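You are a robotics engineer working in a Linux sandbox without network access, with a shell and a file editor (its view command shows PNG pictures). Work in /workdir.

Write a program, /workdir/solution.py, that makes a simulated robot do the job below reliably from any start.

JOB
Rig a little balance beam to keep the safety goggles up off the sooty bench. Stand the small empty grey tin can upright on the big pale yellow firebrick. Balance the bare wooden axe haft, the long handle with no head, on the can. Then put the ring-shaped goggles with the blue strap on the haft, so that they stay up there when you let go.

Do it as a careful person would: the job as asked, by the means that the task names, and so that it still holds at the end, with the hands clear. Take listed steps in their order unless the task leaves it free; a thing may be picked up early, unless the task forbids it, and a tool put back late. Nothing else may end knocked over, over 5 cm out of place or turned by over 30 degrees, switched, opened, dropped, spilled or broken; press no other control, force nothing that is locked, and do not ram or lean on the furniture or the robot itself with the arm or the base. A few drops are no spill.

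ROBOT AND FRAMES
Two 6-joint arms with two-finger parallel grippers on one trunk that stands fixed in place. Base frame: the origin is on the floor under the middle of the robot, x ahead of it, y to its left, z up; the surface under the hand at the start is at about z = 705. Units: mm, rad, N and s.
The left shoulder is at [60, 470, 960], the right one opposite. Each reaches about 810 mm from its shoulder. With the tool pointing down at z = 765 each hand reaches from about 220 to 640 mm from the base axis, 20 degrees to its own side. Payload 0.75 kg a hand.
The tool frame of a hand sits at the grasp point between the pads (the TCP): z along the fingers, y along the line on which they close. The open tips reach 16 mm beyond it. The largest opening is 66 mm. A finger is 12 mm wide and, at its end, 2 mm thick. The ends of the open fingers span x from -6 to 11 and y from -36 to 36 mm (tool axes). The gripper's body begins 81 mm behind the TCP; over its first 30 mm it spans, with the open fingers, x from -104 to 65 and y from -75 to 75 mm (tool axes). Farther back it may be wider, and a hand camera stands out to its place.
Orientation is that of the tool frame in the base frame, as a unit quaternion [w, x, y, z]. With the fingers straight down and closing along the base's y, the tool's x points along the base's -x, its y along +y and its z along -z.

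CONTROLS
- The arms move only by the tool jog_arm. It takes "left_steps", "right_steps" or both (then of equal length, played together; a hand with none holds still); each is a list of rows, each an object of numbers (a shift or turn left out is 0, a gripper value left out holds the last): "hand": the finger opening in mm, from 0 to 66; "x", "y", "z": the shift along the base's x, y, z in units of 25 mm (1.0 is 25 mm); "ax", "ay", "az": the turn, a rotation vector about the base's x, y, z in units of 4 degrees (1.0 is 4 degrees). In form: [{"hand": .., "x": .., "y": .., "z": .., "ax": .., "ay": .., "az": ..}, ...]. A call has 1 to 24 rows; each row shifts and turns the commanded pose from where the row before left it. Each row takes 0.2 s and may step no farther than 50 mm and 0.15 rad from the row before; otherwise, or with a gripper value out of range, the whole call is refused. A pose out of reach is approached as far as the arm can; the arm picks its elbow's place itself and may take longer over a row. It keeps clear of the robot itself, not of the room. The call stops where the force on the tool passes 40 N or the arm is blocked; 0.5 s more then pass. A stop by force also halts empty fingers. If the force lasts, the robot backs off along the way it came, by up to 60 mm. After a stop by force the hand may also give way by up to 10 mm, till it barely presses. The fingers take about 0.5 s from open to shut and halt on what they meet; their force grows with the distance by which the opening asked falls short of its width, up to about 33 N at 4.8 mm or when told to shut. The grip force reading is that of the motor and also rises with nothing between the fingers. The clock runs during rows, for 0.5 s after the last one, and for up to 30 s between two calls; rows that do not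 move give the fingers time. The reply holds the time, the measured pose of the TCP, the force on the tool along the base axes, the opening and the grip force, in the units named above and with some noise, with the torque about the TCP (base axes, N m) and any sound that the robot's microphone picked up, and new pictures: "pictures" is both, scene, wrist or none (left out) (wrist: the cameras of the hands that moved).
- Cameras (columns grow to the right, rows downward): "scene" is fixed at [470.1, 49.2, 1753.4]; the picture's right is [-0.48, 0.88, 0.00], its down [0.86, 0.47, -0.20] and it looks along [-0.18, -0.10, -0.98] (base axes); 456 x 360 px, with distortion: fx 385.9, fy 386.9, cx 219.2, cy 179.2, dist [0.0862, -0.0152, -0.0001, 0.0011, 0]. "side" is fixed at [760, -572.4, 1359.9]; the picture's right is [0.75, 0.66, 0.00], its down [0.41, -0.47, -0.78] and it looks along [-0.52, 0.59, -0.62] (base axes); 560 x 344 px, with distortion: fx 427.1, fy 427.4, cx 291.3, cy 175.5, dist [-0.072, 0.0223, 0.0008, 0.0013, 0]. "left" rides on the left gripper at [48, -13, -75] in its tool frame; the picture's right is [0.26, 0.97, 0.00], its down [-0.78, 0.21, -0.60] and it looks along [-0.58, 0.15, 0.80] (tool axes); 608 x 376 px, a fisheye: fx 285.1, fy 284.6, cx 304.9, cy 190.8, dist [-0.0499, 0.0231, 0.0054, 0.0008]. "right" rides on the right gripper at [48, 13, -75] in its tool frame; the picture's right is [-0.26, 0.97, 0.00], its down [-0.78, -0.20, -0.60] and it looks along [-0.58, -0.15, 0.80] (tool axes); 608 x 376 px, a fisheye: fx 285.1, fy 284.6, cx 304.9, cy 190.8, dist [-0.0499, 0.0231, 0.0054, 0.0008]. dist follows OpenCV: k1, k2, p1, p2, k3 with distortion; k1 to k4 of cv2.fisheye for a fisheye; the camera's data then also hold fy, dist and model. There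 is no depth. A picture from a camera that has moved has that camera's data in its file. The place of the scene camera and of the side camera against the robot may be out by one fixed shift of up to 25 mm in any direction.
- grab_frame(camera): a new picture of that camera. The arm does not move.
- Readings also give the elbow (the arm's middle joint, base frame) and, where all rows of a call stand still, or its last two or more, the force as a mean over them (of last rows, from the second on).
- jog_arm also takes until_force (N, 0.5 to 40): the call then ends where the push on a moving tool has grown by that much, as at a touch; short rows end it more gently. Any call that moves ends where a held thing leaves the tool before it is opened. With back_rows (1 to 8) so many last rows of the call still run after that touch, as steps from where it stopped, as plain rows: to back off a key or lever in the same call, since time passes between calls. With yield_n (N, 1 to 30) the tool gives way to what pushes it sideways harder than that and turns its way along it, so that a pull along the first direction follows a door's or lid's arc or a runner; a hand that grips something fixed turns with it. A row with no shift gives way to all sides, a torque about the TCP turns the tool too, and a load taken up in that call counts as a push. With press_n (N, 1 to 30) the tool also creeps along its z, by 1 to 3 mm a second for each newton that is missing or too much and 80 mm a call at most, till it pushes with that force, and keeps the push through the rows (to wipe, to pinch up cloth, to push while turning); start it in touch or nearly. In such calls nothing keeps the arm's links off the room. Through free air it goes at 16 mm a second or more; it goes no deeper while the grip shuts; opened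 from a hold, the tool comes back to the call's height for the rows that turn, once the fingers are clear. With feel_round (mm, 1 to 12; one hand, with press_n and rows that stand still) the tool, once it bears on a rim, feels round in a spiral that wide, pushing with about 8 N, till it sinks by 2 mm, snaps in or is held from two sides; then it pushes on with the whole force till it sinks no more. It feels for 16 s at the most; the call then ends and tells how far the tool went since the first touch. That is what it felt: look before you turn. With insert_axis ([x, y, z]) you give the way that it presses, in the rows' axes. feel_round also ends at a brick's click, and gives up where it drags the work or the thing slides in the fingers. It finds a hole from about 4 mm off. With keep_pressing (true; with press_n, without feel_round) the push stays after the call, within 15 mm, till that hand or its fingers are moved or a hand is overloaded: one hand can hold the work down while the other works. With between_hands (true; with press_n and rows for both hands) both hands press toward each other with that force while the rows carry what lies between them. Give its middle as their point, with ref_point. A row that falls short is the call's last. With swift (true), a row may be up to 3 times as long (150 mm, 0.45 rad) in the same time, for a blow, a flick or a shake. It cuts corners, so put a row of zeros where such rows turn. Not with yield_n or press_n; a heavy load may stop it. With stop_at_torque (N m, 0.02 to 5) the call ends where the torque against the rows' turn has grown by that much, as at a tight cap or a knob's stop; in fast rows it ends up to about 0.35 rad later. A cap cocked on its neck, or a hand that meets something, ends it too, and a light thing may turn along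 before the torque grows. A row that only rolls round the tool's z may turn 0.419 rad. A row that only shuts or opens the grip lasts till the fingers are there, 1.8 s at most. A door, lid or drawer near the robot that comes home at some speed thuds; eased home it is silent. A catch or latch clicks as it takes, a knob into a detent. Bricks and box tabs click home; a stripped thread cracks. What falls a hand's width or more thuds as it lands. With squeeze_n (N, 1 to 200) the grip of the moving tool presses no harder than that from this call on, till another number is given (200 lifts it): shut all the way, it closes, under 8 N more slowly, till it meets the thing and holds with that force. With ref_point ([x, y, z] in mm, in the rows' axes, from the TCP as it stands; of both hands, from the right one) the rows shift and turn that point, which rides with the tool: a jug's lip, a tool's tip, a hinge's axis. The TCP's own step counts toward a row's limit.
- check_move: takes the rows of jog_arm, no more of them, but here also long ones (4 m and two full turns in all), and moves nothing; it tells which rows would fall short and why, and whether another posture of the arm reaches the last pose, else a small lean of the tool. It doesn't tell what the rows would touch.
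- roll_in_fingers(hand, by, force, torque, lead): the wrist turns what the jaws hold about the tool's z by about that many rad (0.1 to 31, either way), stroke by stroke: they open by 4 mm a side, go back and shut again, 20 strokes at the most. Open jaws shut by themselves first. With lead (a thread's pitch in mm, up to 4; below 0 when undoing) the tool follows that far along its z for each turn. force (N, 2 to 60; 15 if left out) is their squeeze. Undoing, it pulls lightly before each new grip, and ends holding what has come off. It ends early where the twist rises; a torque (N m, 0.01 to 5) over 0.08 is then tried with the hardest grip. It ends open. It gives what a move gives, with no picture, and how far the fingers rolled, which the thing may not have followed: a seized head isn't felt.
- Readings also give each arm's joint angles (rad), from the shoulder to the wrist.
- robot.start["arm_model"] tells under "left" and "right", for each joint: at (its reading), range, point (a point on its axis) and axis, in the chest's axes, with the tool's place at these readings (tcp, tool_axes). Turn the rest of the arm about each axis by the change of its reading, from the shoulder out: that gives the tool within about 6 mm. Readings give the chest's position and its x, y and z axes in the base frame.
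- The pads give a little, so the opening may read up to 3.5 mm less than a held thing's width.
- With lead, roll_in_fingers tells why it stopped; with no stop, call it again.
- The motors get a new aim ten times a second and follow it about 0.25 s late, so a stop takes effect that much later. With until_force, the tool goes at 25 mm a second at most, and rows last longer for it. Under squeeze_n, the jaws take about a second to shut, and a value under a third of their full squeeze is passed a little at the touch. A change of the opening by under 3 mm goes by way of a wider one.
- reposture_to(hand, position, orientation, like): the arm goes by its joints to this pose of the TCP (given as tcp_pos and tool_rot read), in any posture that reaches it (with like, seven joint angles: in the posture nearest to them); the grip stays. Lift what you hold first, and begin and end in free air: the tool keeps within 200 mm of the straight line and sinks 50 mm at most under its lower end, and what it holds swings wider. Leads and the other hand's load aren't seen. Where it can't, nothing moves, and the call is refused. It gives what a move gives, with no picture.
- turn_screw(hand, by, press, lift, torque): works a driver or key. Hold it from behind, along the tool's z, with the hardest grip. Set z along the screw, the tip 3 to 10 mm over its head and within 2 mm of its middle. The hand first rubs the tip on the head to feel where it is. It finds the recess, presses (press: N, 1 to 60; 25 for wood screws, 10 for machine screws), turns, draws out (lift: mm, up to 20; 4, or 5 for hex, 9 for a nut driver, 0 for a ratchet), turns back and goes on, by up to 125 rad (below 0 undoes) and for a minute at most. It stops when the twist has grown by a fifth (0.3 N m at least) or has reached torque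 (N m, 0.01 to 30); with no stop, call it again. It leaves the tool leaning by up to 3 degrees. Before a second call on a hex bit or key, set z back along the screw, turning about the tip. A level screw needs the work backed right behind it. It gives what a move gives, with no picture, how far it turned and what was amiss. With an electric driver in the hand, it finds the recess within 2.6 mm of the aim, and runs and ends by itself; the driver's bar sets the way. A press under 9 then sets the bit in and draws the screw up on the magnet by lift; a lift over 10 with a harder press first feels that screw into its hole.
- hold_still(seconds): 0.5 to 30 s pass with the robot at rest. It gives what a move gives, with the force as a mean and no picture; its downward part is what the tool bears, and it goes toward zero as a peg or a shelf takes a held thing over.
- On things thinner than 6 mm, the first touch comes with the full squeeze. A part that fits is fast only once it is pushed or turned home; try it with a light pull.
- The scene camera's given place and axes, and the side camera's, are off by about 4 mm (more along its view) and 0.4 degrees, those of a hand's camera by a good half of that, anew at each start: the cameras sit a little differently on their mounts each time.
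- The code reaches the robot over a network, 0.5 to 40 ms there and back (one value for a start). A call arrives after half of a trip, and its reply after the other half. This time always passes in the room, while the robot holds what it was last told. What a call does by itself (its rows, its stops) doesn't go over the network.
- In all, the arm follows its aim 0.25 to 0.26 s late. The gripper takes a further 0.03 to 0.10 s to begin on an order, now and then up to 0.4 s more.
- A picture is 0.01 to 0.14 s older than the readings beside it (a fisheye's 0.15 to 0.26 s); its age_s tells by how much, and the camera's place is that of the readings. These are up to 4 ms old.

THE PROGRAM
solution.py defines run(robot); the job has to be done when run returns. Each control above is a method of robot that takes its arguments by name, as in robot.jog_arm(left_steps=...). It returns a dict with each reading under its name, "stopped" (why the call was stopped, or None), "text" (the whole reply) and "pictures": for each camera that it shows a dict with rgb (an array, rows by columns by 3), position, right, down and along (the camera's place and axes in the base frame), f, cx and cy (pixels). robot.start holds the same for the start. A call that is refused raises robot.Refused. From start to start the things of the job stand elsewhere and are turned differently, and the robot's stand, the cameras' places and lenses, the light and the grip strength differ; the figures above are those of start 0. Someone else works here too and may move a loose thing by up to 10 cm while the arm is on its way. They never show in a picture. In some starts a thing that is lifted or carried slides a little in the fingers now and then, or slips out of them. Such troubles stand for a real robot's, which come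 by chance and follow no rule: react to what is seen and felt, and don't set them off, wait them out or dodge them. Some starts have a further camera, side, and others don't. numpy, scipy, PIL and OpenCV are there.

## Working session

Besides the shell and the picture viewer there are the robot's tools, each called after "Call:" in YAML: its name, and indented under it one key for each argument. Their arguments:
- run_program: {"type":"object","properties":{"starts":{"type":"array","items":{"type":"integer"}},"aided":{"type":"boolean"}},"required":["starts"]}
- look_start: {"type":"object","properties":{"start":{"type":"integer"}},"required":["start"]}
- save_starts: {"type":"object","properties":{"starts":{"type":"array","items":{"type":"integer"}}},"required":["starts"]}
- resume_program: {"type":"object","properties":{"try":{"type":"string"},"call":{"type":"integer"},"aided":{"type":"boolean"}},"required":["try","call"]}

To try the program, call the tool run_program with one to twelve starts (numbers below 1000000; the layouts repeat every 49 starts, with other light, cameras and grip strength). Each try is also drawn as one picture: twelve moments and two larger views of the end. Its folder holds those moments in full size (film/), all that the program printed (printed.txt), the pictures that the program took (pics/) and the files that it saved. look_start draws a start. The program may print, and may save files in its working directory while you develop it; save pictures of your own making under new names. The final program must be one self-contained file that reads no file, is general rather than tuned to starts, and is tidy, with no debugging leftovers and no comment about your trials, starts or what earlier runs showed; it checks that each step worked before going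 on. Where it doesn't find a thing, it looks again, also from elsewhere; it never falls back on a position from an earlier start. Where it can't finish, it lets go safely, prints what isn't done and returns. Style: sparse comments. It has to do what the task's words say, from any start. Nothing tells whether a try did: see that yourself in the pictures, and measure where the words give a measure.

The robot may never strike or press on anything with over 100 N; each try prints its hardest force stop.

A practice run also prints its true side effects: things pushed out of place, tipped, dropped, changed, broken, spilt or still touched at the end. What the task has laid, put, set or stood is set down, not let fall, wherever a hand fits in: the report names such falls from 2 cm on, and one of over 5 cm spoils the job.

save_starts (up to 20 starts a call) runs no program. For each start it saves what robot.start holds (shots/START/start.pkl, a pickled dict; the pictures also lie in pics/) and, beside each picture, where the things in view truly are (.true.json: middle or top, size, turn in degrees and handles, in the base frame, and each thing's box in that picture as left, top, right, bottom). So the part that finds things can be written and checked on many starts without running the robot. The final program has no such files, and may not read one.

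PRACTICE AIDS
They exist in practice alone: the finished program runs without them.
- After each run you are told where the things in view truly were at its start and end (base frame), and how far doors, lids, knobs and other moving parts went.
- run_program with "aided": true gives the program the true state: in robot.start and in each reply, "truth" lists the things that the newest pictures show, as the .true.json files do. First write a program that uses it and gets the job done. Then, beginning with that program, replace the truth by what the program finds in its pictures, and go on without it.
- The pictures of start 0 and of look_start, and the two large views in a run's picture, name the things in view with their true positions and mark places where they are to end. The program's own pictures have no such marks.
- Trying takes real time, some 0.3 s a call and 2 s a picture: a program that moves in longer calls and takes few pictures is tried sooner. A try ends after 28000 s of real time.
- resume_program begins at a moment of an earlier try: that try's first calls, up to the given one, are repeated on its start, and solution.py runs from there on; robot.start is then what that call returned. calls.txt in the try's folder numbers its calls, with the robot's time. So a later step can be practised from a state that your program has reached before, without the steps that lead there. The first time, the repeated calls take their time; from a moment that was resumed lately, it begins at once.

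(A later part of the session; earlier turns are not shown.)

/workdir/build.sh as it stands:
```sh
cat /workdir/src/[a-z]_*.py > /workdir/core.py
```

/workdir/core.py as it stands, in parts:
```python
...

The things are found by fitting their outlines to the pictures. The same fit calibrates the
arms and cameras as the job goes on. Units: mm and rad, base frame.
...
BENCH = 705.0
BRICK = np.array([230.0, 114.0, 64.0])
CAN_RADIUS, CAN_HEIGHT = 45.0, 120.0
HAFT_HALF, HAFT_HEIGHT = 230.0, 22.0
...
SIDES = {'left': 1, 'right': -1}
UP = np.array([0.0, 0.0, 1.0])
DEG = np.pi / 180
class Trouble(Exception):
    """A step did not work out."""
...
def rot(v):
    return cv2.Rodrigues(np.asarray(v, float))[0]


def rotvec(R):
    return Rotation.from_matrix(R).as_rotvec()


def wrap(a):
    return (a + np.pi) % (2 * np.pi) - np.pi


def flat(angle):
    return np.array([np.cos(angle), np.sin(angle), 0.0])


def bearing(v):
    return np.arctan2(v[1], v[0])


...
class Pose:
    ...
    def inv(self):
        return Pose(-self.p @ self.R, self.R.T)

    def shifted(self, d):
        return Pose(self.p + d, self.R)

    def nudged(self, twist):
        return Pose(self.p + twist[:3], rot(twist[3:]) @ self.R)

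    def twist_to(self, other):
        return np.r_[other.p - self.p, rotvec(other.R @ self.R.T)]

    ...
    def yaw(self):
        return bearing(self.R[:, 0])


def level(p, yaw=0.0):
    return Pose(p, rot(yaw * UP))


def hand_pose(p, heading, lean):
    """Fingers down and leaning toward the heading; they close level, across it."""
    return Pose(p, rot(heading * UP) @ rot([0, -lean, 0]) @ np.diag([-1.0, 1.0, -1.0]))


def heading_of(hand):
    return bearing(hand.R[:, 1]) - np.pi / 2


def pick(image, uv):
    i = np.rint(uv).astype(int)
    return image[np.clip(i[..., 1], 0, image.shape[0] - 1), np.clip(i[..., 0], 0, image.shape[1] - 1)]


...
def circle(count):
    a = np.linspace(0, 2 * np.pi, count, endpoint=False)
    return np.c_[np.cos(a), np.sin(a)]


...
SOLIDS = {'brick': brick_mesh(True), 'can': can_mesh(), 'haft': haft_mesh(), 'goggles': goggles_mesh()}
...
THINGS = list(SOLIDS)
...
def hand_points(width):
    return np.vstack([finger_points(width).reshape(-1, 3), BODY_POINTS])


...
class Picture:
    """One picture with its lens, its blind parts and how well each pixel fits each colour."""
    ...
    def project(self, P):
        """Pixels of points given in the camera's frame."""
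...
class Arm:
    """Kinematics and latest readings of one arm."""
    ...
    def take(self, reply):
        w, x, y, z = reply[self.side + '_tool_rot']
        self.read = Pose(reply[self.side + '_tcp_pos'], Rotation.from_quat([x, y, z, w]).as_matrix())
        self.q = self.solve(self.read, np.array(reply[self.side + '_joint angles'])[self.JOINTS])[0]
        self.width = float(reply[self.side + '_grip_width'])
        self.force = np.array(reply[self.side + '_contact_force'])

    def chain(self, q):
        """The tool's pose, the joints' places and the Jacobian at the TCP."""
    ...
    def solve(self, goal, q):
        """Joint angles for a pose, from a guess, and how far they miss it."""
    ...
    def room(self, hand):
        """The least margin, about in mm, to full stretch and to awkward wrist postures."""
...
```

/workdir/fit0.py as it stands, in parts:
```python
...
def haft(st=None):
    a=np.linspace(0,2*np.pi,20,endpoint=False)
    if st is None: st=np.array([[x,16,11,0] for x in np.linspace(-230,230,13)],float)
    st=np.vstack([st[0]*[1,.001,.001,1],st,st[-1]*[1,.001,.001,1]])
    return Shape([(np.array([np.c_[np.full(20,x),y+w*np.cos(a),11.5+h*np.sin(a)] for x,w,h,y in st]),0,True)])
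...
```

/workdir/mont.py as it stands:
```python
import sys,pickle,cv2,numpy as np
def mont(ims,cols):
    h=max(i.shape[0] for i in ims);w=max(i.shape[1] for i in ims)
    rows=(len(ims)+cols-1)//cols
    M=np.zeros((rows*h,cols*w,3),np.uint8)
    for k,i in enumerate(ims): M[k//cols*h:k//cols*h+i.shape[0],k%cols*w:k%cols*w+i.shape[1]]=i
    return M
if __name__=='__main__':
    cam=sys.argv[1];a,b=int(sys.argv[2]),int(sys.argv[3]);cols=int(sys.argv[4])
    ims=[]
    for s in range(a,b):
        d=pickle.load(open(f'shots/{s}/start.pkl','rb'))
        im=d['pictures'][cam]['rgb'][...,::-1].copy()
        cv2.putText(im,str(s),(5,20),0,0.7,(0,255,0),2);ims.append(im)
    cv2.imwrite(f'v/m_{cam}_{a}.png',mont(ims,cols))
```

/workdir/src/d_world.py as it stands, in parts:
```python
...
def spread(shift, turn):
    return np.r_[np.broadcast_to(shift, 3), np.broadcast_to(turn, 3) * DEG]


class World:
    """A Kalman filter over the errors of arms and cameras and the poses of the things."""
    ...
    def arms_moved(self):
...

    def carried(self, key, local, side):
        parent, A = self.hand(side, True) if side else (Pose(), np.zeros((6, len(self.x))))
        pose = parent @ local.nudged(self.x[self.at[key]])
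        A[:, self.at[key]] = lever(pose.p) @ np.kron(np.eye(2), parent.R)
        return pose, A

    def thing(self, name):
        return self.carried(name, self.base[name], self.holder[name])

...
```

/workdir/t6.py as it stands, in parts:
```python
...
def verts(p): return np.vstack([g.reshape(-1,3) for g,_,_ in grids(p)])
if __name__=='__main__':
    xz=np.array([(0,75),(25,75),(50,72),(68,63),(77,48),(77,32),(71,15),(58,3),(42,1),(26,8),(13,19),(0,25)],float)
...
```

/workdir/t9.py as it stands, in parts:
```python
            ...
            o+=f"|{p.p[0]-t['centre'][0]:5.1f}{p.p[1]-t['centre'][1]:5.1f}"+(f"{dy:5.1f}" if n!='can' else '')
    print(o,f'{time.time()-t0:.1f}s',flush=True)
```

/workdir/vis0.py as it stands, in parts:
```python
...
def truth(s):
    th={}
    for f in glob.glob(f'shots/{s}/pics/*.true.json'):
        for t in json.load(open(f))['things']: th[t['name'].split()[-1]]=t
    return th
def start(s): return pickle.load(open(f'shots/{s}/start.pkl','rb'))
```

View /workdir/start0/pics/000_side.png

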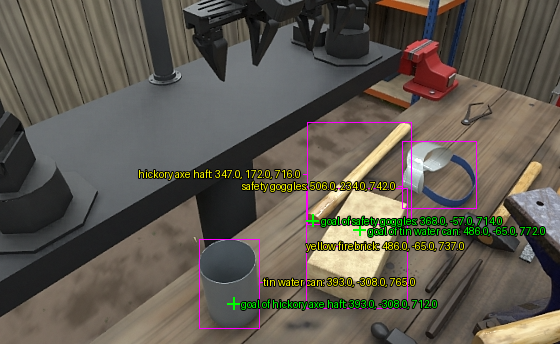

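```bash
cd /workdir; ls v runs; python -c "
from vis0 import *
for s in range(0,49):
    T=truth(s);st=start(s)
    print(s,' '.join('%s(%4.0f,%4.0f,%4.0f)'%(k[:3],T[k]['centre'][0],T[k]['centre'][1],T[k].get('yaw',0)) for k in ['firebrick','can','haft','goggles']),np.round(st['chest position']),np.round(st['left_tcp_pos']),np.round(st['right_tcp_pos']))
print(truth(0))
print(start(0)['arm_model'])
"
```

```text
runs:
004_start1
005_start14
006_start0
006_start12
006_start7
007_start24
007_start27

v:
a.png
crop.png
m_left_0.png
m_right_0.png
m_scene_0.png
m_side_0.png
o2.txt
0 fir( 486, -65, -76) can( 393,-308, -74) haf( 347, 172,  95) gog( 506, 234, -88) [  0.   0. 960.] [ 284.   61. 1046.] [ 308. -175. 1080.]
1 fir( 500,   0, -90) can( 475,-232,  92) haf( 364,-214, -87) gog( 389, 286,  30) [  0.  -0. 960.] [ 350.   60. 1024.] [ 312. -166. 1070.]
2 fir( 427,  95,   6) can( 493,-365,  70) haf( 371,-230, -90) gog( 390, 283,  24) [  0.  -0. 960.] [ 282.   69. 1048.] [ 388. -270. 1072.]
3 fir( 494,  28,  90) can( 493,-383, 116) haf( 291, 313,  94) gog( 510, 295,  -2) [ -0.   0. 960.] [ 275.   94. 1076.] [ 320. -153. 1023.]
4 fir( 503, -92, 102) can( 488,-281,  83) haf( 339,-289, -83) gog( 429, 181,  88) [  0.  -0. 960.] [353.  20. 963.] [ 335. -250. 1056.]
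5 fir( 497, -59,  84) can( 509,-300,  93) haf( 324, 197,  84) gog( 483, 297, -87) [  0.   0. 960.] [ 330.  127. 1051.] [ 375. -185. 1015.]
6 fir( 550,   0, -90) can( 504,-344,-103) haf( 421,-230, -90) gog( 529, 350,-142) [  0.   0. 960.] [346.  78. 985.] [ 365. -205.  998.]
7 fir( 494, -61,  95) can( 474,-337,  -2) haf( 310,-235, -90) gog( 481, 223, -62) [ -0.  -0. 960.] [ 352.   38. 1002.] [ 423. -387. 1078.]
8 fir( 507, 142, -97) can( 505,-168, -59) haf( 341, 326,  93) gog( 482, 360,   3) [ -0.  -0. 960.] [428. 300. 991.] [ 347.  -72. 1008.]
9 fir( 518, -18, -93) can( 436,-363,-137) haf( 372, 251,  91) gog( 502, 241,  -8) [  0.  -0. 960.] [400. 122. 963.] [ 315. -163. 1089.]
10 fir( 459,  19, 177) can( 514,-345, 136) haf( 338,-338,-107) gog( 410, 229,  33) [ -0.  -0. 960.] [350.  49. 963.] [ 356. -289. 1095.]
11 fir( 512,  52, -98) can( 514,-149,-179) haf( 340,-215,-102) gog( 401, 339,  60) [  0.  -0. 960.] [ 322.  149. 1065.] [ 327. -136. 1041.]
12 fir( 553, -37,  92) can( 558,-235,  85) haf( 454,-271, -88) gog( 455, 221, 115) [ -0.   0. 960.] [ 338.  106. 1008.] [ 379. -234. 1043.]
13 fir( 463,   8,  92) can( 433,-245,  83) haf( 329, 176,  99) gog( 498, 226, -91) [ -0.  -0. 960.] [ 279.   80. 1085.] [ 328. -133.  987.]
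14 fir( 490, -46,-107) can( 512,-270,  97) haf( 355,-262, -92) gog( 487, 278,  64) [  0.  -0. 960.] [353.  32. 996.] [ 441. -359. 1017.]
15 fir( 564,  -4,  82) can( 570,-329,  46) haf( 402,-228, -95) gog( 505, 332, -36) [  0.   0. 960.] [348.  66. 964.] [ 406. -268.  999.]
16 fir( 513, -18, -77) can( 508,-367, -89) haf( 325,-288, -85) gog( 364, 231,  74) [ -0.  -0. 960.] [354.  -6. 962.] [ 300. -326.  988.]
17 fir( 491,  50, -93) can( 510,-185,  18) haf( 341, 127,  85) gog( 490, 289, -86) [ -0.   0. 960.] [ 378.  179. 1003.] [ 331. -126. 1057.]
18 fir( 527, -55, 107) can( 516,-324, 160) haf( 355,-228, -85) gog( 503, 270,-105) [  0.  -0. 960.] [ 281.   72. 1050.] [ 418. -351.  989.]
19 fir( 561, -80, -90) can( 541,-321, 149) haf( 364,-312, -83) gog( 493, 276, 126) [  0.   0. 960.] [ 289.   25. 1035.] [ 359. -286. 1044.]
20 fir( 546,  61,-100) can( 537,-200,  52) haf( 366,-134, -93) gog( 448, 389, 101) [ -0.  -0. 960.] [399. 209. 993.] [ 317. -160. 1093.]
21 fir( 499, -78,  95) can( 463,-359,  88) haf( 331,-268, -83) gog( 428, 255,-117) [  0.   0. 960.] [353.  25. 963.] [ 333. -254. 1067.]
22 fir( 471,  -4,-109) can( 449,-283,  52) haf( 332, 189,  91) gog( 489, 377,-104) [ -0.   0. 960.] [ 321.  151. 1040.] [ 325. -141. 1024.]
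23 fir( 503, -95,-102) can( 429,-376, -94) haf( 337, 198,  85) gog( 499, 174,-177) [ -0.   0. 960.] [ 283.   64. 1054.] [ 344. -280. 1058.]
24 fir( 500,   0, -90) can( 424,-246, -22) haf( 365, 195,  92) gog( 490, 260,   1) [  0.  -0. 960.] [ 342.   92. 1022.] [ 271. -103. 1068.]
25 fir( 503,  79, 112) can( 518,-127,  13) haf( 333, -87,-101) gog( 446, 351, 159) [  0.  -0. 960.] [ 317.  159. 1028.] [ 331. -126. 1016.]
26 fir( 519,  97, -96) can( 508,-377, -62) haf( 328,-124,-105) gog( 392, 371,   4) [ -0.   0. 960.] [ 278.   85. 1085.] [ 444. -259.  993.]
27 fir( 460, -47, 142) can( 482,-271,   8) haf( 292, 244,  92) gog( 451, 234, 109) [ -0.   0. 960.] [ 271.  102. 1075.] [ 323. -146. 1024.]
28 fir( 503,  29, -88) can( 513,-283,  31) haf( 374,-190, -81) gog( 387, 294,-151) [ -0.   0. 960.] [ 335.  115. 1011.] [ 344. -239. 1073.]
29 fir( 500, -50, -90) can( 475,-336,-174) haf( 372,-256, -89) gog( 464, 205, 129) [ -0.   0. 960.] [352.  33. 963.] [ 376. -358. 1031.]
30 fir( 486,-125,  96) can( 504,-362, -59) haf( 371,-280, -90) gog( 410, 233,-111) [  0.   0. 960.] [350.  50. 964.] [ 375. -385. 1079.]
31 fir( 460, -46, 107) can( 422,-245,   6) haf( 308, 300,  93) gog( 501, 237,-177) [ -0.   0. 960.] [ 311.  169. 1085.] [ 330. -129. 1001.]
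32 fir( 491,-130,  82) can( 505,-348, 152) haf( 347,-318, -80) gog( 450, 344, 124) [  0.   0. 960.] [353.  14. 962.] [ 331. -256. 1080.]
33 fir( 550,  50, -90) can( 570,-149, -37) haf( 398,-203, -77) gog( 450, 343,-154) [  0.  -0. 960.] [380. 173. 998.] [ 401. -206.  990.]
34 fir( 503, -72, -92) can( 554,-366,-169) haf( 381,-257, -86) gog( 543, 264,  -5) [  0.   0. 960.] [351.  44. 988.] [ 410. -295. 1050.]
35 fir( 484, -32,  98) can( 507,-370,   6) haf( 371,-230, -90) gog( 468, 336,  13) [ -0.  -0. 960.] [353.  28. 963.] [ 393. -279. 1006.]
36 fir( 550,  50, -90) can( 523,-188,  68) haf( 391,-193, -93) gog( 413, 289,-144) [  0.  -0. 960.] [ 337.  110. 1051.] [ 355. -220. 1007.]
37 fir( 465, -43,  93) can( 465,-290,-150) haf( 371,-230, -90) gog( 465, 242,-116) [ -0.  -0. 960.] [ 281.   72. 1080.] [ 345. -237. 1024.]
38 fir( 513,  15,  93) can( 561,-316, -13) haf( 421,-230, -90) gog( 506, 279, 126) [  0.   0. 960.] [335. 113. 996.] [ 357. -218. 1032.]
39 fir( 467,  73,  88) can( 432,-169,  14) haf( 353, 226,  87) gog( 490, 330,   2) [  0.  -0. 960.] [ 316.  160. 1072.] [ 278.  -85. 1086.]
40 fir( 550,   0, -90) can( 567,-293, 171) haf( 422,-199,-100) gog( 473, 368, -20) [  0.   0. 960.] [348.  65. 964.] [ 288. -747. 1009.]
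41 fir( 566, -54,  83) can( 499,-239,  92) haf( 355,-233, -93) gog( 482, 288, 146) [ -0.  -0. 960.] [400. 123. 964.] [ 475. -353. 1000.]
42 fir( 475, -24, -48) can( 519,-282, -80) haf( 325, 165,  90) gog( 468, 273, -10) [  0.   0. 960.] [ 346.   79. 1037.] [ 346. -234.  999.]
43 fir( 505,  41, 102) can( 493,-215,  55) haf( 318,-112, -91) gog( 387, 310,-149) [ -0.   0. 960.] [ 339.  102. 1048.] [ 390. -149.  964.]
44 fir( 475,   1, -87) can( 499,-292,  92) haf( 324,-277, -97) gog( 398, 280,  71) [  0.  -0. 960.] [ 352.   38. 1014.] [ 426. -358. 1059.]
45 fir( 500,   0, -90) can( 501,-188,-108) haf( 369,-242,-100) gog( 486, 300,-179) [ -0.   0. 960.] [ 278.   81. 1059.] [ 348. -233. 1081.]
46 fir( 500,  50, -90) can( 491,-258,  87) haf( 368,-201, -87) gog( 475, 310, -76) [ -0.   0. 960.] [ 333.  120. 1021.] [ 303. -182. 1092.]
47 fir( 539,  16,  74) can( 538,-340,  80) haf( 396, 242,  87) gog( 540, 260,   1) [  0.  -0. 960.] [ 282.   71. 1079.] [ 308. -175. 1068.]
48 fir( 499,  16, -87) can( 504,-319,  39) haf( 321, 385, 100) gog( 504, 266, -86) [ -0.  -0. 960.] [ 360.  213. 1012.] [ 325. -141.  991.]
{'can': {'name': 'tin water can', 'centre': [393.0, -308.0, 765.0], 'size': [90.0, 90.0, 120.0], 'yaw': -74.0, 'tilt': 0, 'foot_top_z': [705.0, 825.0], 'box': [29, 52, 122, 133]}, 'firebrick': {'name': 'yellow firebrick', 'centre': [486.0, -65.0, 737.0], 'size': [230.0, 114.0, 64.0], 'yaw': -76.0, 'tilt': 0, 'foot_top_z': [705.0, 769.0], 'box': [182, 123, 270, 206]}, 'haft': {'name': 'hickory axe haft', 'centre': [347.0, 172.0, 716.0], 'size': [460.0, 35.0, 23.0], 'yaw': 95.0, 'tilt': 5, 'foot_top_z': [703.0, 729.0], 'box': [212, 82, 484, 161]}, 'goggles': {'name': 'safety goggles', 'centre': [506.0, 234.0, 742.0], 'size': [164.0, 159.0, 76.0], 'yaw': -88.0, 'tilt': 1, 'foot_top_z':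 [704.0, 781.0], 'box': [317, 169, 400, 246]}}
{'left': {'at': [1.07058, 0.39619, 0.0, 1.06709, 0.00052, 1.69332, 1.06884], 'range': [[-3.05433, 3.05433], [-1.81514, 1.22173], [0.0, 0.0], [0.03491, 3.10669], [-3.05433, 3.05433], [-1.8326, 2.19911], [-3.05433, 3.05433]], 'point': [[60.0, 470.0, -48.1], [60.0, 470.0, 0.0], [60.0, 470.0, 0.0], [141.9, 320.2, 253.8], [237.3, 145.7, 275.3], [285.0, 58.5, 286.0], [284.1, 59.8, 181.3]], 'axis': [[0.0, 0.0, -1.0], [0.8774, 0.4797, 0.0], [0.0, 0.0, 0.0], [0.8774, 0.4797, 0.0], [-0.4769, 0.8724, -0.1074], [0.8775, 0.4796, -0.0006], [0.0077, -0.0129, 0.9999]], 'slides': [False, False, False, False, False, False, False], 'tcp': [283.5, 61.1, 86.3], 'tool_axes': [[-1.0, 0.0009, 0.0069], [0.001, 0.9999, 0.0129], [-0.0069, 0.0129, -0.9999]]}, 'right': {'at': [0.87214, 0.10036, 0.0, 1.38038, -0.00035, 1.67237, 0.87022], 'range': [[-3.05433, 3.05433], [-1.81514, 1.22173], [0.0, 0.0], [0.03491, 3.10669], [-3.05433, 3.05433], [-1.8326, 2.19911], [-3.05433, 3.05433]], 'point': [[60.0, -470.0, -48.0], [60.0, -470.0, 0.0], [60.0, -470.0, 0.0], [117.4, -401.6, 292.5], [245.6, -249.1, 310.5], [309.6, -172.8, 319.5], [308.9, -173.8, 214.8]], 'axis': [[0.0, 0.0, 1.0], [-0.7657, 0.6432, 0.0], [0.0, 0.0, 0.0], [-0.7657, 0.6432, 0.0], [0.6406, 0.7626, 0.09], [-0.7657, 0.6432, -0.0004], [-0.0071, -0.009, -0.9999]], 'slides': [False, False, False, False, False, False, False], 'tcp': [308.3, -174.6, 119.8], 'tool_axes': [[-1.0, -0.001, 0.0063], [-0.0011, 1.0, -0.009], [-0.0063, -0.009, -0.9999]]}}
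```

```bash
cd /workdir; python - <<'E'
import re
s=open('src/d_world.py').read()
s=s.replace('''    def carried(self, key, local, side):''','''    def joints_for(self, side, pose, guess):
        """The joint readings at which the hand is truly at this pose."""
        errors = self.x[self.at[side, 'joints']]
        return self.arms[side].solve(pose.nudged(-self.x[self.at[side, 'slack']]), guess + errors)[0] - errors

    def carried(self, key, local, side):''')
open('src/d_world.py','w').write(s)
E
cat > src/e_rig.py <<'E'
# ---------------------------------------------------------------- moving and looking

# Half length, half width, corner radius and height of a box round each thing.
BOUNDS = {'brick': (115, 57, 0, 64), 'can': (0, 0, 45, 120), 'haft': (230, 17, 0, 23), 'goggles': (30, 25, 55, 76)}
FAST, CARRY, SLOW = 36, 20, 6


def clearance(points, obstacles):
    least = np.inf
    for name, pose in obstacles.items():
        length, width, radius, height = BOUNDS[name]
        P = pose.inv()(points)
        out = np.hypot(*np.maximum(np.abs(P[:, :2]) - [length, width], 0).T) - radius
        up = np.abs(P[:, 2] - height / 2) - height / 2
        least = min(least, np.min(np.where((out > 0) & (up > 0), np.hypot(out, up), np.maximum(out, up))))
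    return least


def backed(hand, distance):
    return hand.shifted(-distance * hand.R[:, 2])


class Rig:
    """Moves the hands in true coordinates and keeps the world up to date."""

    def __init__(self, robot):
        self.robot = robot
        self.arms = {side: Arm(side, robot.start) for side in SIDES}
        self.world = World(self.arms)
        self.fixed_cameras = [name for name in robot.start['pictures'] if name not in SIDES]
        self.bench_colours = {}
        for name, data in robot.start['pictures'].items():
            self.develop(name, data)

    def develop(self, camera, data):
        picture = Picture(camera, data, self.arms.get(camera), self.bench_colours.get(camera))
        self.bench_colours[camera] = picture.bench_colour
        return picture

    def picture(self, camera):
        return self.develop(camera, self.robot.grab_frame(camera=camera)['pictures'][camera])

    def jog(self, side, rows, **options):
        for i in range(0, len(rows), 24):
            reply = self.robot.jog_arm(**{side + '_steps': rows[i:i + 24]}, **options)
            for arm in self.arms.values():
                arm.take(reply)
            self.world.arms_moved()
            if reply['stopped']:
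                raise Trouble(f'the {side} arm was stopped: {reply["stopped"]}')

    def fingers(self, side, width):
        self.jog(side, [{'hand': float(width)}] + [{}] * 3)

    def follow(self, side, poses):
        """The aim leads each joint by the play that its friction causes."""
        arm, rows = self.arms[side], []
        q, aim = arm.q, arm.chain(arm.q + arm.play)[0]
        for pose in poses:
            goal = self.world.joints_for(side, pose, q)
            arm.play = np.clip(arm.play + 3 * (goal - q), -arm.FRICTION, arm.FRICTION)
            q, last, aim = goal, aim, arm.chain(goal + arm.play)[0]
            twist = last.twist_to(aim)
            parts = int(max(np.linalg.norm(twist[:3]) / 48, np.linalg.norm(twist[3:]) / 0.145)) + 1
            row = twist / parts / np.repeat([25, 4 * DEG], 3)
            rows += [dict(zip(('x', 'y', 'z', 'ax', 'ay', 'az'), row.tolist()))] * parts
        self.jog(side, rows + [{}])

    def line(self, side, a, b, step):
        """Poses from a to b, eased at both ends, turning the way that the wrist can."""
        arm, headings = self.arms[side], []
        for pose in a, b:
            out = bearing(backed(pose, arm.hand).p - arm.shoulder)
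            headings.append(out + wrap(heading_of(pose) - out))
        turn = headings[1] - headings[0]
        rest = rotvec(rot(-turn * UP) @ b.R @ a.R.T)
        count = int(1.3 * max(np.linalg.norm(b.p - a.p), 280 * np.hypot(turn, np.linalg.norm(rest))) / step) + 1
        pace = np.minimum(np.minimum(np.arange(count), np.arange(count)[::-1]) + 1, 3)
        return [Pose(a.p + t * (b.p - a.p), rot(t * turn * UP) @ rot(t * rest) @ a.R) for t in np.cumsum(pace) / pace.sum()]

    def move(self, side, goal, step=SLOW, within=None):
        self.follow(side, self.line(side, self.world.hand(side), goal, step))
        if within:
            self.settle(side, goal, within)

    def settle(self, side, goal, within):
        for _ in range(4):
            miss = self.world.hand(side).twist_to(goal)
            if max(np.linalg.norm(miss[:3]), 70 * np.linalg.norm(miss[3:])) < within:
                return
            self.follow(side, [goal])

    def load(self, side):
        return next((name for name, holder in self.world.holder.items() if holder == side), None)

    def obstacles(self):
        return {name: self.world.pose(name) for name in self.world.base if not self.world.holder[name]}

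    def route(self, side, a, b, step):
        """The lowest clear way from a to b, and its margin."""
        arm, obstacles, load = self.arms[side], self.obstacles(), self.load(side)
        points = hand_points(arm.width)
        if load:
            points = np.vstack([points, (self.world.hand(side).inv() @ self.world.pose(load))(SOLIDS[load].points)])

        def free(pose):
            return clearance(pose(points), obstacles)

        def margin(pose):
            wanted = min(25, *(gap + 0.2 * np.linalg.norm((pose.p - end.p)[:2]) for end, gap in ends))
            return min(arm.room(pose) - 2, free(pose) - wanted + 3)

        ends, best = [(a, free(a)), (b, free(b))], (-np.inf, [])
        top, ways = max(a.p[2], b.p[2]), [[a, b]]
        for z in np.arange(top, max(top, 1060) + 1, 30):
            over = [Pose([*pose.p[:2], z], pose.R) for pose in (a, b)]
            inner = hand_pose([*(arm.shoulder + 380 * flat(bearing(a.p + b.p - 2 * arm.shoulder)))[:2], z], 0, 0).p
            ways += [[a, *over, b], [a, over[0], Pose(inner, a.R), Pose(inner, b.R), over[1], b]]
        for way in sorted(ways, key=len):
            poses = [pose for leg in zip(way, way[1:]) for pose in self.line(side, *leg, step)]
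            best = max(best, (min(map(margin, poses)), poses), key=lambda item: item[0])
            if best[0] > 0:
                break
        return best

    def travel(self, side, goal, within=None):
        margin, poses = self.route(side, self.world.hand(side), goal, CARRY if self.load(side) else FAST)
        if margin < -10:
            raise Trouble(f'no clear way for the {side} hand')
        self.follow(side, poses)
        if within:
            self.settle(side, goal, within)

    def park(self, side):
        goal = hand_pose([300, 480 * SIDES[side], 1080], 0, 0)
        if np.linalg.norm(self.world.hand(side).p - goal.p) > 40:
            self.travel(side, goal)


E
cat > src/f_plan.py <<'E'
# ---------------------------------------------------------------- planning

FAR_EDGE = 670
SPINS = {'can': np.arange(0, 360, 15) * DEG, 'haft': (0, np.pi), 'goggles': (0,)}
# The goggles on the haft's back: nose notch astride it, the strap's back lying on it.
SEAT = Pose([0, 0, -10.5], rot([8.0 * DEG, 0, 0]))


class Grip:
    def __init__(self, pose, opening, cost):
        self.pose, self.opening, self.cost = pose, opening, cost


def grips(name):
    """Hand poses in the thing's frame."""
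    leans = np.arange(0, 46, 5)
    if name == 'can':
        return [Grip(hand_pose([0, side * (CAN_RADIUS - 1), CAN_HEIGHT - 13], 0, lean * DEG), 44, lean / 20)
                for side in (-1, 1) for lean in leans[:-1]]
    if name == 'haft':
        return [Grip(hand_pose([0, 0, 16 * np.cos(lean * DEG) + 8 * np.sin(lean * DEG)], 0, lean * DEG), 60, (lean / 22) ** 2)
                for lean in leans[:-1]]
    found = [Grip(hand_pose([0, -59, 60], heading, lean * DEG), 66, (lean / 30) ** 2) for heading in (0, np.pi) for lean in leans]
    found += [Grip(hand_pose([side * 80, 12, 36], -np.pi / 2, lean * DEG), 40, 2 + (lean / 30) ** 2)
              for side in (-1, 1) for lean in leans]
    return found


def spun(pose, angle):
    return pose @ level([0, 0, 0], angle)


def shortage(have, want):
    return max(0.0, 1 - have / want) ** 2 * 4 if have > 0 else 30 - have


def goal_on(name, support, choice, can=None):
    """Where a thing is to go: along the brick, turned on the can, or facing one end of the haft."""
    if name == 'can':
        return level(support([choice, 0, BRICK[2]]))
    if name == 'haft':
        return level(support([0, 0, CAN_HEIGHT]), choice)
    along = support.inv()(can.p)[0]
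    return level(support([along, 0, HAFT_HEIGHT / 2]) + HAFT_HEIGHT / 2 * UP, support.yaw() + choice) @ SEAT


class Planner:
    """Chooses arms, grips and places so that all the steps that are left lie within reach."""

    def __init__(self, rig, names):
        self.rig, self.obstacles = rig, rig.obstacles()
        self.picks = {name: self.ways_to_pick(name) for name in names}

    def ways_to_pick(self, name):
        others, ways = {other: pose for other, pose in self.obstacles.items() if other != name}, []
        for (side, arm), grip in itertools.product(self.rig.arms.items(), grips(name)):
            points, best = hand_points(grip.opening), (30, 0)
            for spin in SPINS[name]:
                hand = spun(self.obstacles[name], spin) @ grip.pose
                cost = shortage(min(arm.room(hand), arm.room(hand.shifted(90 * UP)), arm.room(backed(hand, 100))) - 6, 40)
                if cost < best[0]:
                    cost += shortage(min(clearance(backed(hand, back)(points), others) for back in (0, 40)), 20)
                    best = min(best, (cost, spin))
            if best[0] < 30:
                ways.append((best[0] + grip.cost, side, grip, best[1]))
        return sorted(ways, key=lambda way: way[0])

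    def way_to_put(self, name, side, held, goal):
        """The cost and the spin of the best way to bring a held thing to its goal."""
        hands = [(spun(goal, spin) @ held, spin) for spin in SPINS[name]]
        arm = self.rig.arms[side]
        return min((shortage(min(arm.room(hand), arm.room(hand.shifted(35 * UP))) - 6, 30), spin) for hand, spin in hands)

    def step(self, name, goal):
        best = (np.inf, None)
        for way in self.picks[name]:
            cost, side, grip, _ = way
            if cost < best[0]:
                cost += self.way_to_put(name, side, grip.pose, goal)[0]
                best = min(best, (cost, way), key=lambda item: item[0])
        return best

    def choices(self, name, support):
        """The choices for goal_on, with their own costs."""
        if name == 'can':
            return [(offset, (offset / 55) ** 2) for offset in np.linspace(-55, 55, 5)]
        if name == 'haft':
            return [(yaw, 0) for yaw in np.arange(45, 136, 7.5) * DEG
                    if support.p[0] + HAFT_HALF * abs(np.cos(yaw)) < max(FAR_EDGE, support.p[0] + 40)]
        return [(-np.pi / 2, 0), (np.pi / 2, 0)]

    def best(self, name, support, can):
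        """The least cost of this step and all later ones, with this step's choice and way to pick."""
        options, later = [], THINGS[THINGS.index(name) + 1:]
        for choice, cost in self.choices(name, support):
            goal = goal_on(name, support, choice, can)
            step, way = self.step(name, goal)
            if later:
                step += self.best(later[0], goal, goal if name == 'can' else can)[0]
            options.append((cost + step, choice, way))
        return min(options, key=lambda option: option[0])


E
sh build.sh
cat > t10.py <<'E'
import sys,time
from core import *
from vis0 import truth,start
key={'brick':'firebrick','can':'can','haft':'haft','goggles':'goggles'}
class R: pass
def rig_for(s):
    r=R();r.start=dict(start(s),pictures={});rig=Rig(r);T=truth(s)
    for n in THINGS:
        t=T[key[n]];rig.world.put(n,level([*t['centre'][:2],BENCH],t['yaw']*DEG),spread(1,1))
    return rig
if __name__=='__main__':
  for s in range(int(sys.argv[1]),int(sys.argv[2])):
    rig=rig_for(s);t0=time.time();P=Planner(rig,THINGS[1:]);sup=rig.world.pose('brick');can=None;o=f'{s:2d} '
    for n in THINGS[1:]:
        c,ch,way=P.best(n,sup,can);g=goal_on(n,sup,ch,can)
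        if way is None: o+=f'| {n} none';break
        pc,side,grip,spin=way;lean=np.degrees(np.arccos(-grip.pose.R[2,2]))
        put,sp=P.way_to_put(n,side,grip.pose,g)
        o+=f'| {n} {side[0]} ch {ch if n=="can" else np.degrees(ch):4.0f} lean {lean:2.0f} op{grip.opening} pick {pc-grip.cost:4.1f} room {rig.arms[side].room(spun(g,sp)@grip.pose):3.0f} '
        sup=g;can=can or g
    print(o,f'{time.time()-t0:.1f}s',flush=True)
E
(python t10.py 0 25 > v/o1.txt & python t10.py 25 49 > v/o2.txt; wait); cat v/o1.txt v/o2.txt
```

```text
 0 | can r ch  -55 lean 15 op44 pick  0.0 room  46 | haft l ch  120 lean 25 op60 pick  1.6 room  40 | goggles l ch   90 lean 15 op66 pick  0.0 room  42  0.6s
 1 | can r ch    0 lean 25 op44 pick  0.0 room  48 | haft r ch   90 lean 40 op60 pick  5.1 room  40 | goggles l ch   90 lean 20 op66 pick  0.0 room  48  0.7s
 2 | can r ch  -55 lean 20 op44 pick  0.0 room  37 | haft r ch   60 lean 25 op60 pick  0.2 room  35 | goggles l ch   90 lean  0 op66 pick  0.0 room 102  0.6s
 3 | can r ch   28 lean 35 op44 pick  0.0 room  41 | haft l ch  135 lean 15 op60 pick  0.0 room  40 | goggles l ch   90 lean  0 op66 pick  0.0 room  66  0.6s
 4 | can r ch   28 lean  0 op44 pick  0.0 room  42 | haft r ch   60 lean 15 op60 pick  0.0 room  42 | goggles l ch   90 lean 40 op66 pick  0.0 room  46  0.6s
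 5 | can r ch   55 lean 25 op44 pick  0.0 room  44 | haft l ch  112 lean 30 op60 pick  0.7 room  37 | goggles l ch   90 lean 25 op66 pick  0.0 room  44  0.6s
 6 | can r ch   28 lean 30 op44 pick  0.0 room  48 | haft r ch   60 lean 30 op60 pick  0.2 room  27 | goggles l ch   90 lean 40 op66 pick  0.3 room  34  0.6s
 7 | can r ch    0 lean  0 op44 pick  0.0 room  41 | haft r ch   82 lean 20 op60 pick  0.4 room  44 | goggles l ch  -90 lean 40 op40 pick  1.2 room  36  1.3s
 8 | can r ch  -55 lean 40 op44 pick  0.0 room -68 | haft none 0.8s
 9 | can r ch  -55 lean 35 op44 pick  0.0 room  38 | haft none 1.2s
10 | can r ch   55 lean  0 op44 pick  0.0 room  37 | haft r ch   60 lean 15 op60 pick  0.1 room  40 | goggles l ch   90 lean  5 op66 pick  0.0 room  54  1.1s
11 | can r ch   55 lean 25 op44 pick  0.0 room  47 | haft r ch   53 lean 25 op60 pick  1.3 room  30 | goggles l ch   90 lean 30 op66 pick  0.0 room  42  1.1s
12 | can r ch    0 lean 25 op44 pick  0.0 room  36 | haft r ch   75 lean 40 op60 pick  2.9 room  43 | goggles l ch   90 lean 40 op66 pick  0.2 room  36  1.0s
13 | can r ch   55 lean 30 op44 pick  0.0 room  41 | haft l ch  112 lean 10 op60 pick  0.2 room  48 | goggles l ch   90 lean  0 op66 pick  0.0 room  85  1.0s
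14 | can r ch   28 lean  0 op44 pick  0.0 room  45 | haft r ch   75 lean 15 op60 pick  0.0 room  51 | goggles l ch   90 lean 35 op66 pick  0.0 room  43  1.2s
15 | can r ch  -28 lean 30 op44 pick  0.0 room  42 | haft r ch   82 lean 40 op60 pick  1.6 room  22 | goggles l ch  -90 lean 45 op40 pick  0.5 room  20  0.9s
16 | can r ch    0 lean 20 op44 pick  0.0 room  38 | haft r ch   68 lean 30 op60 pick  0.1 room  44 | goggles l ch   90 lean 30 op66 pick  0.0 room  43  1.2s
17 | can r ch    0 lean 35 op44 pick  0.0 room  43 | haft l ch  135 lean 15 op60 pick  0.1 room  38 | goggles l ch   90 lean  0 op66 pick  0.0 room  64  1.1s
18 | can r ch    0 lean 15 op44 pick  0.0 room  38 | haft r ch   68 lean 25 op60 pick  0.0 room  41 | goggles l ch   90 lean 40 op66 pick  0.0 room  38  1.1s
19 | can r ch  -55 lean 30 op44 pick  0.0 room  38 | haft r ch   68 lean 40 op60 pick  0.0 room  40 | goggles l ch   90 lean 40 op66 pick  0.4 room  34  1.0s
20 | can r ch   28 lean 40 op44 pick  0.0 room  40 | haft l ch  105 lean 40 op60 pick  0.6 room  51 | goggles l ch   90 lean 20 op66 pick  0.0 room  43  1.1s
21 | can r ch    0 lean  0 op44 pick  0.0 room  48 | haft r ch   75 lean 20 op60 pick  0.2 room  56 | goggles l ch   90 lean 40 op66 pick  0.0 room  41  1.0s
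22 | can r ch    0 lean 15 op44 pick  0.0 room  42 | haft l ch  112 lean 25 op60 pick  0.4 room  43 | goggles l ch   90 lean 10 op66 pick  0.0 room  47  1.0s
23 | can r ch  -55 lean 15 op44 pick  0.0 room  38 | haft l ch  105 lean 40 op60 pick  3.2 room  25 | goggles l ch   90 lean 35 op66 pick  0.1 room  29  0.9s
24 | can r ch  -55 lean 35 op44 pick  0.0 room  38 | haft none 1.0s
25 | can r ch  -28 lean 40 op44 pick  0.0 room  45 | haft l ch  128 lean 20 op60 pick  0.2 room  41 | goggles l ch   90 lean  0 op66 pick  0.0 room  50  0.5s
26 | can r ch   28 lean 40 op44 pick  0.0 room  31 | haft l ch  112 lean 35 op60 pick  0.4 room  87 | goggles l ch   90 lean  0 op66 pick  0.0 room  49  0.6s
27 | can r ch   28 lean  0 op44 pick  0.0 room  46 | haft l ch  112 lean 25 op60 pick  5.1 room  45 | goggles l ch   90 lean 10 op66 pick  0.0 room  47  0.6s
28 | can r ch   28 lean 25 op44 pick  0.0 room  44 | haft r ch   68 lean 30 op60 pick  0.2 room  38 | goggles l ch   90 lean 25 op66 pick  0.3 room  46  1.3s
29 | can r ch    0 lean 10 op44 pick  0.0 room  42 | haft r ch   68 lean 20 op60 pick  3.2 room  43 | goggles l ch   90 lean 35 op66 pick  1.1 room  45  1.1s
30 | can r ch   28 lean  0 op44 pick  0.0 room  58 | haft r ch   68 lean  5 op60 pick  0.4 room  39 | goggles l ch   90 lean 40 op66 pick  0.0 room  35  1.1s
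31 | can r ch   28 lean  0 op44 pick  0.0 room  41 | haft l ch  112 lean 25 op60 pick  0.5 room  44 | goggles l ch   90 lean 10 op66 pick  0.0 room  47  1.1s
32 | can r ch   55 lean  0 op44 pick  0.0 room  47 | haft r ch   68 lean 15 op60 pick  0.0 room  45 | goggles l ch   90 lean 40 op66 pick  0.6 room  42  1.3s
33 | can r ch   28 lean 40 op44 pick  0.0 room  42 | haft r ch   60 lean 40 op60 pick  0.0 room  26 | goggles l ch   90 lean 30 op66 pick  0.8 room  32  1.0s
34 | can r ch    0 lean  0 op44 pick  0.0 room  42 | haft r ch   90 lean 20 op60 pick  0.0 room  37 | goggles l ch  -90 lean 45 op40 pick  0.0 room  38  1.3s
35 | can r ch    0 lean 10 op44 pick  0.0 room  40 | haft r ch   75 lean 20 op60 pick  0.0 room  39 | goggles l ch   90 lean 25 op66 pick  1.5 room  43  1.4s
36 | can r ch   55 lean 35 op44 pick  0.0 room  46 | haft r ch   60 lean 35 op60 pick  1.1 room  29 | goggles l ch   90 lean 40 op66 pick  0.1 room  48  1.1s
37 | can r ch  -55 lean  0 op44 pick  0.0 room  69 | haft none 0.9s
38 | can r ch  -28 lean 25 op44 pick  0.0 room  48 | haft r ch   68 lean 30 op60 pick  0.0 room  40 | goggles l ch   90 lean 30 op66 pick  0.0 room  46  0.6s
39 | can r ch   28 lean 40 op44 pick  0.0 room  36 | haft l ch  105 lean  0 op60 pick  0.8 room  37 | goggles l ch   90 lean  0 op66 pick  0.0 room  65  0.5s
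40 | can r ch   28 lean 30 op44 pick  0.0 room  48 | haft r ch   75 lean 35 op60 pick  0.5 room  28 | goggles l ch  -90 lean 45 op40 pick  0.1 room  20  0.6s
41 | can r ch   28 lean 35 op44 pick  0.0 room  47 | haft r ch   82 lean 40 op60 pick  1.7 room  12 | goggles l ch  -90 lean 45 op40 pick  0.0 room  16  0.6s
42 | can r ch  -55 lean 15 op44 pick  0.0 room  45 | haft l ch  112 lean 15 op60 pick  0.4 room  47 | goggles l ch   90 lean  0 op66 pick  0.0 room  70  0.7s
43 | can r ch    0 lean 35 op44 pick  0.0 room  45 | haft l ch  135 lean 25 op60 pick  0.0 room  57 | goggles l ch   90 lean  0 op66 pick  0.0 room  49  0.7s
44 | can r ch   55 lean  0 op44 pick  0.0 room  46 | haft r ch   75 lean 15 op60 pick  0.1 room  43 | goggles l ch   90 lean 30 op66 pick  0.0 room  46  0.7s
45 | can r ch    0 lean 25 op44 pick  0.0 room  48 | haft r ch   75 lean 30 op60 pick  1.4 room  35 | goggles l ch   90 lean 20 op66 pick  1.1 room  39  0.6s
46 | can r ch   28 lean 30 op44 pick  0.0 room  46 | haft r ch   68 lean 35 op60 pick  0.8 room  41 | goggles l ch   90 lean 20 op66 pick  0.1 room  45  0.7s
47 | can r ch  -55 lean 20 op44 pick  0.0 room  43 | haft none 0.6s
48 | can r ch  -28 lean 35 op44 pick  0.0 room  44 | haft l ch  128 lean 20 op60 pick  0.4 room  46 | goggles l ch   90 lean  0 op66 pick  0.0 room  55  1.1s
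```

```bash
cd /workdir; ls runs/007_start24 runs/007_start24/film; python - <<'E'
from vis0 import *
from mont import mont
import core
ims=[]
for s in (1,4,15,16,21,30):
    st=start(s)
    for cam in ('side',):
        P=core.Picture(cam,st['pictures'][cam]);
        for side in ('left','right'):
            a=core.Arm(side,st);uv=P.project(P.given.inv()(a.read([0,0,-70])))
            im=cv2.resize(st['pictures'][cam]['rgb'][...,::-1],None,fx=2.5,fy=2.5,interpolation=cv2.INTER_CUBIC)
            im=(255*(im/255.)**0.55).astype(np.uint8)
            for p in P.project(P.given.inv()(a.read(core.hand_points(a.width)))): cv2.circle(im,tuple(np.int32(p*2.5)),1,(0,255,0),-1)
            c=np.int32(uv*2.5);im=np.pad(im,((1000,1000),(1000,1000),(0,0)))
            if 20<uv[1]<300 and 20<uv[0]<540: ims.append(im[c[1]+800:c[1]+1200,c[0]+800:c[0]+1200])
print(len(ims));cv2.imwrite('v/a.png',mont(ims[:6],3))
E
```

```text
runs/007_start24:
ba.pkl
calls.txt
film
film.png
log.pkl
pics
printed.txt
solution.py

runs/007_start24/film:
00_0s.png
01_8s.png
02_14s.png
03_20s.png
04_26s.png
05_33s.png
06_45s.png
07_51s.png
08_57s.png
09_64s.png
10_69s.png
11_69s.png
12
```

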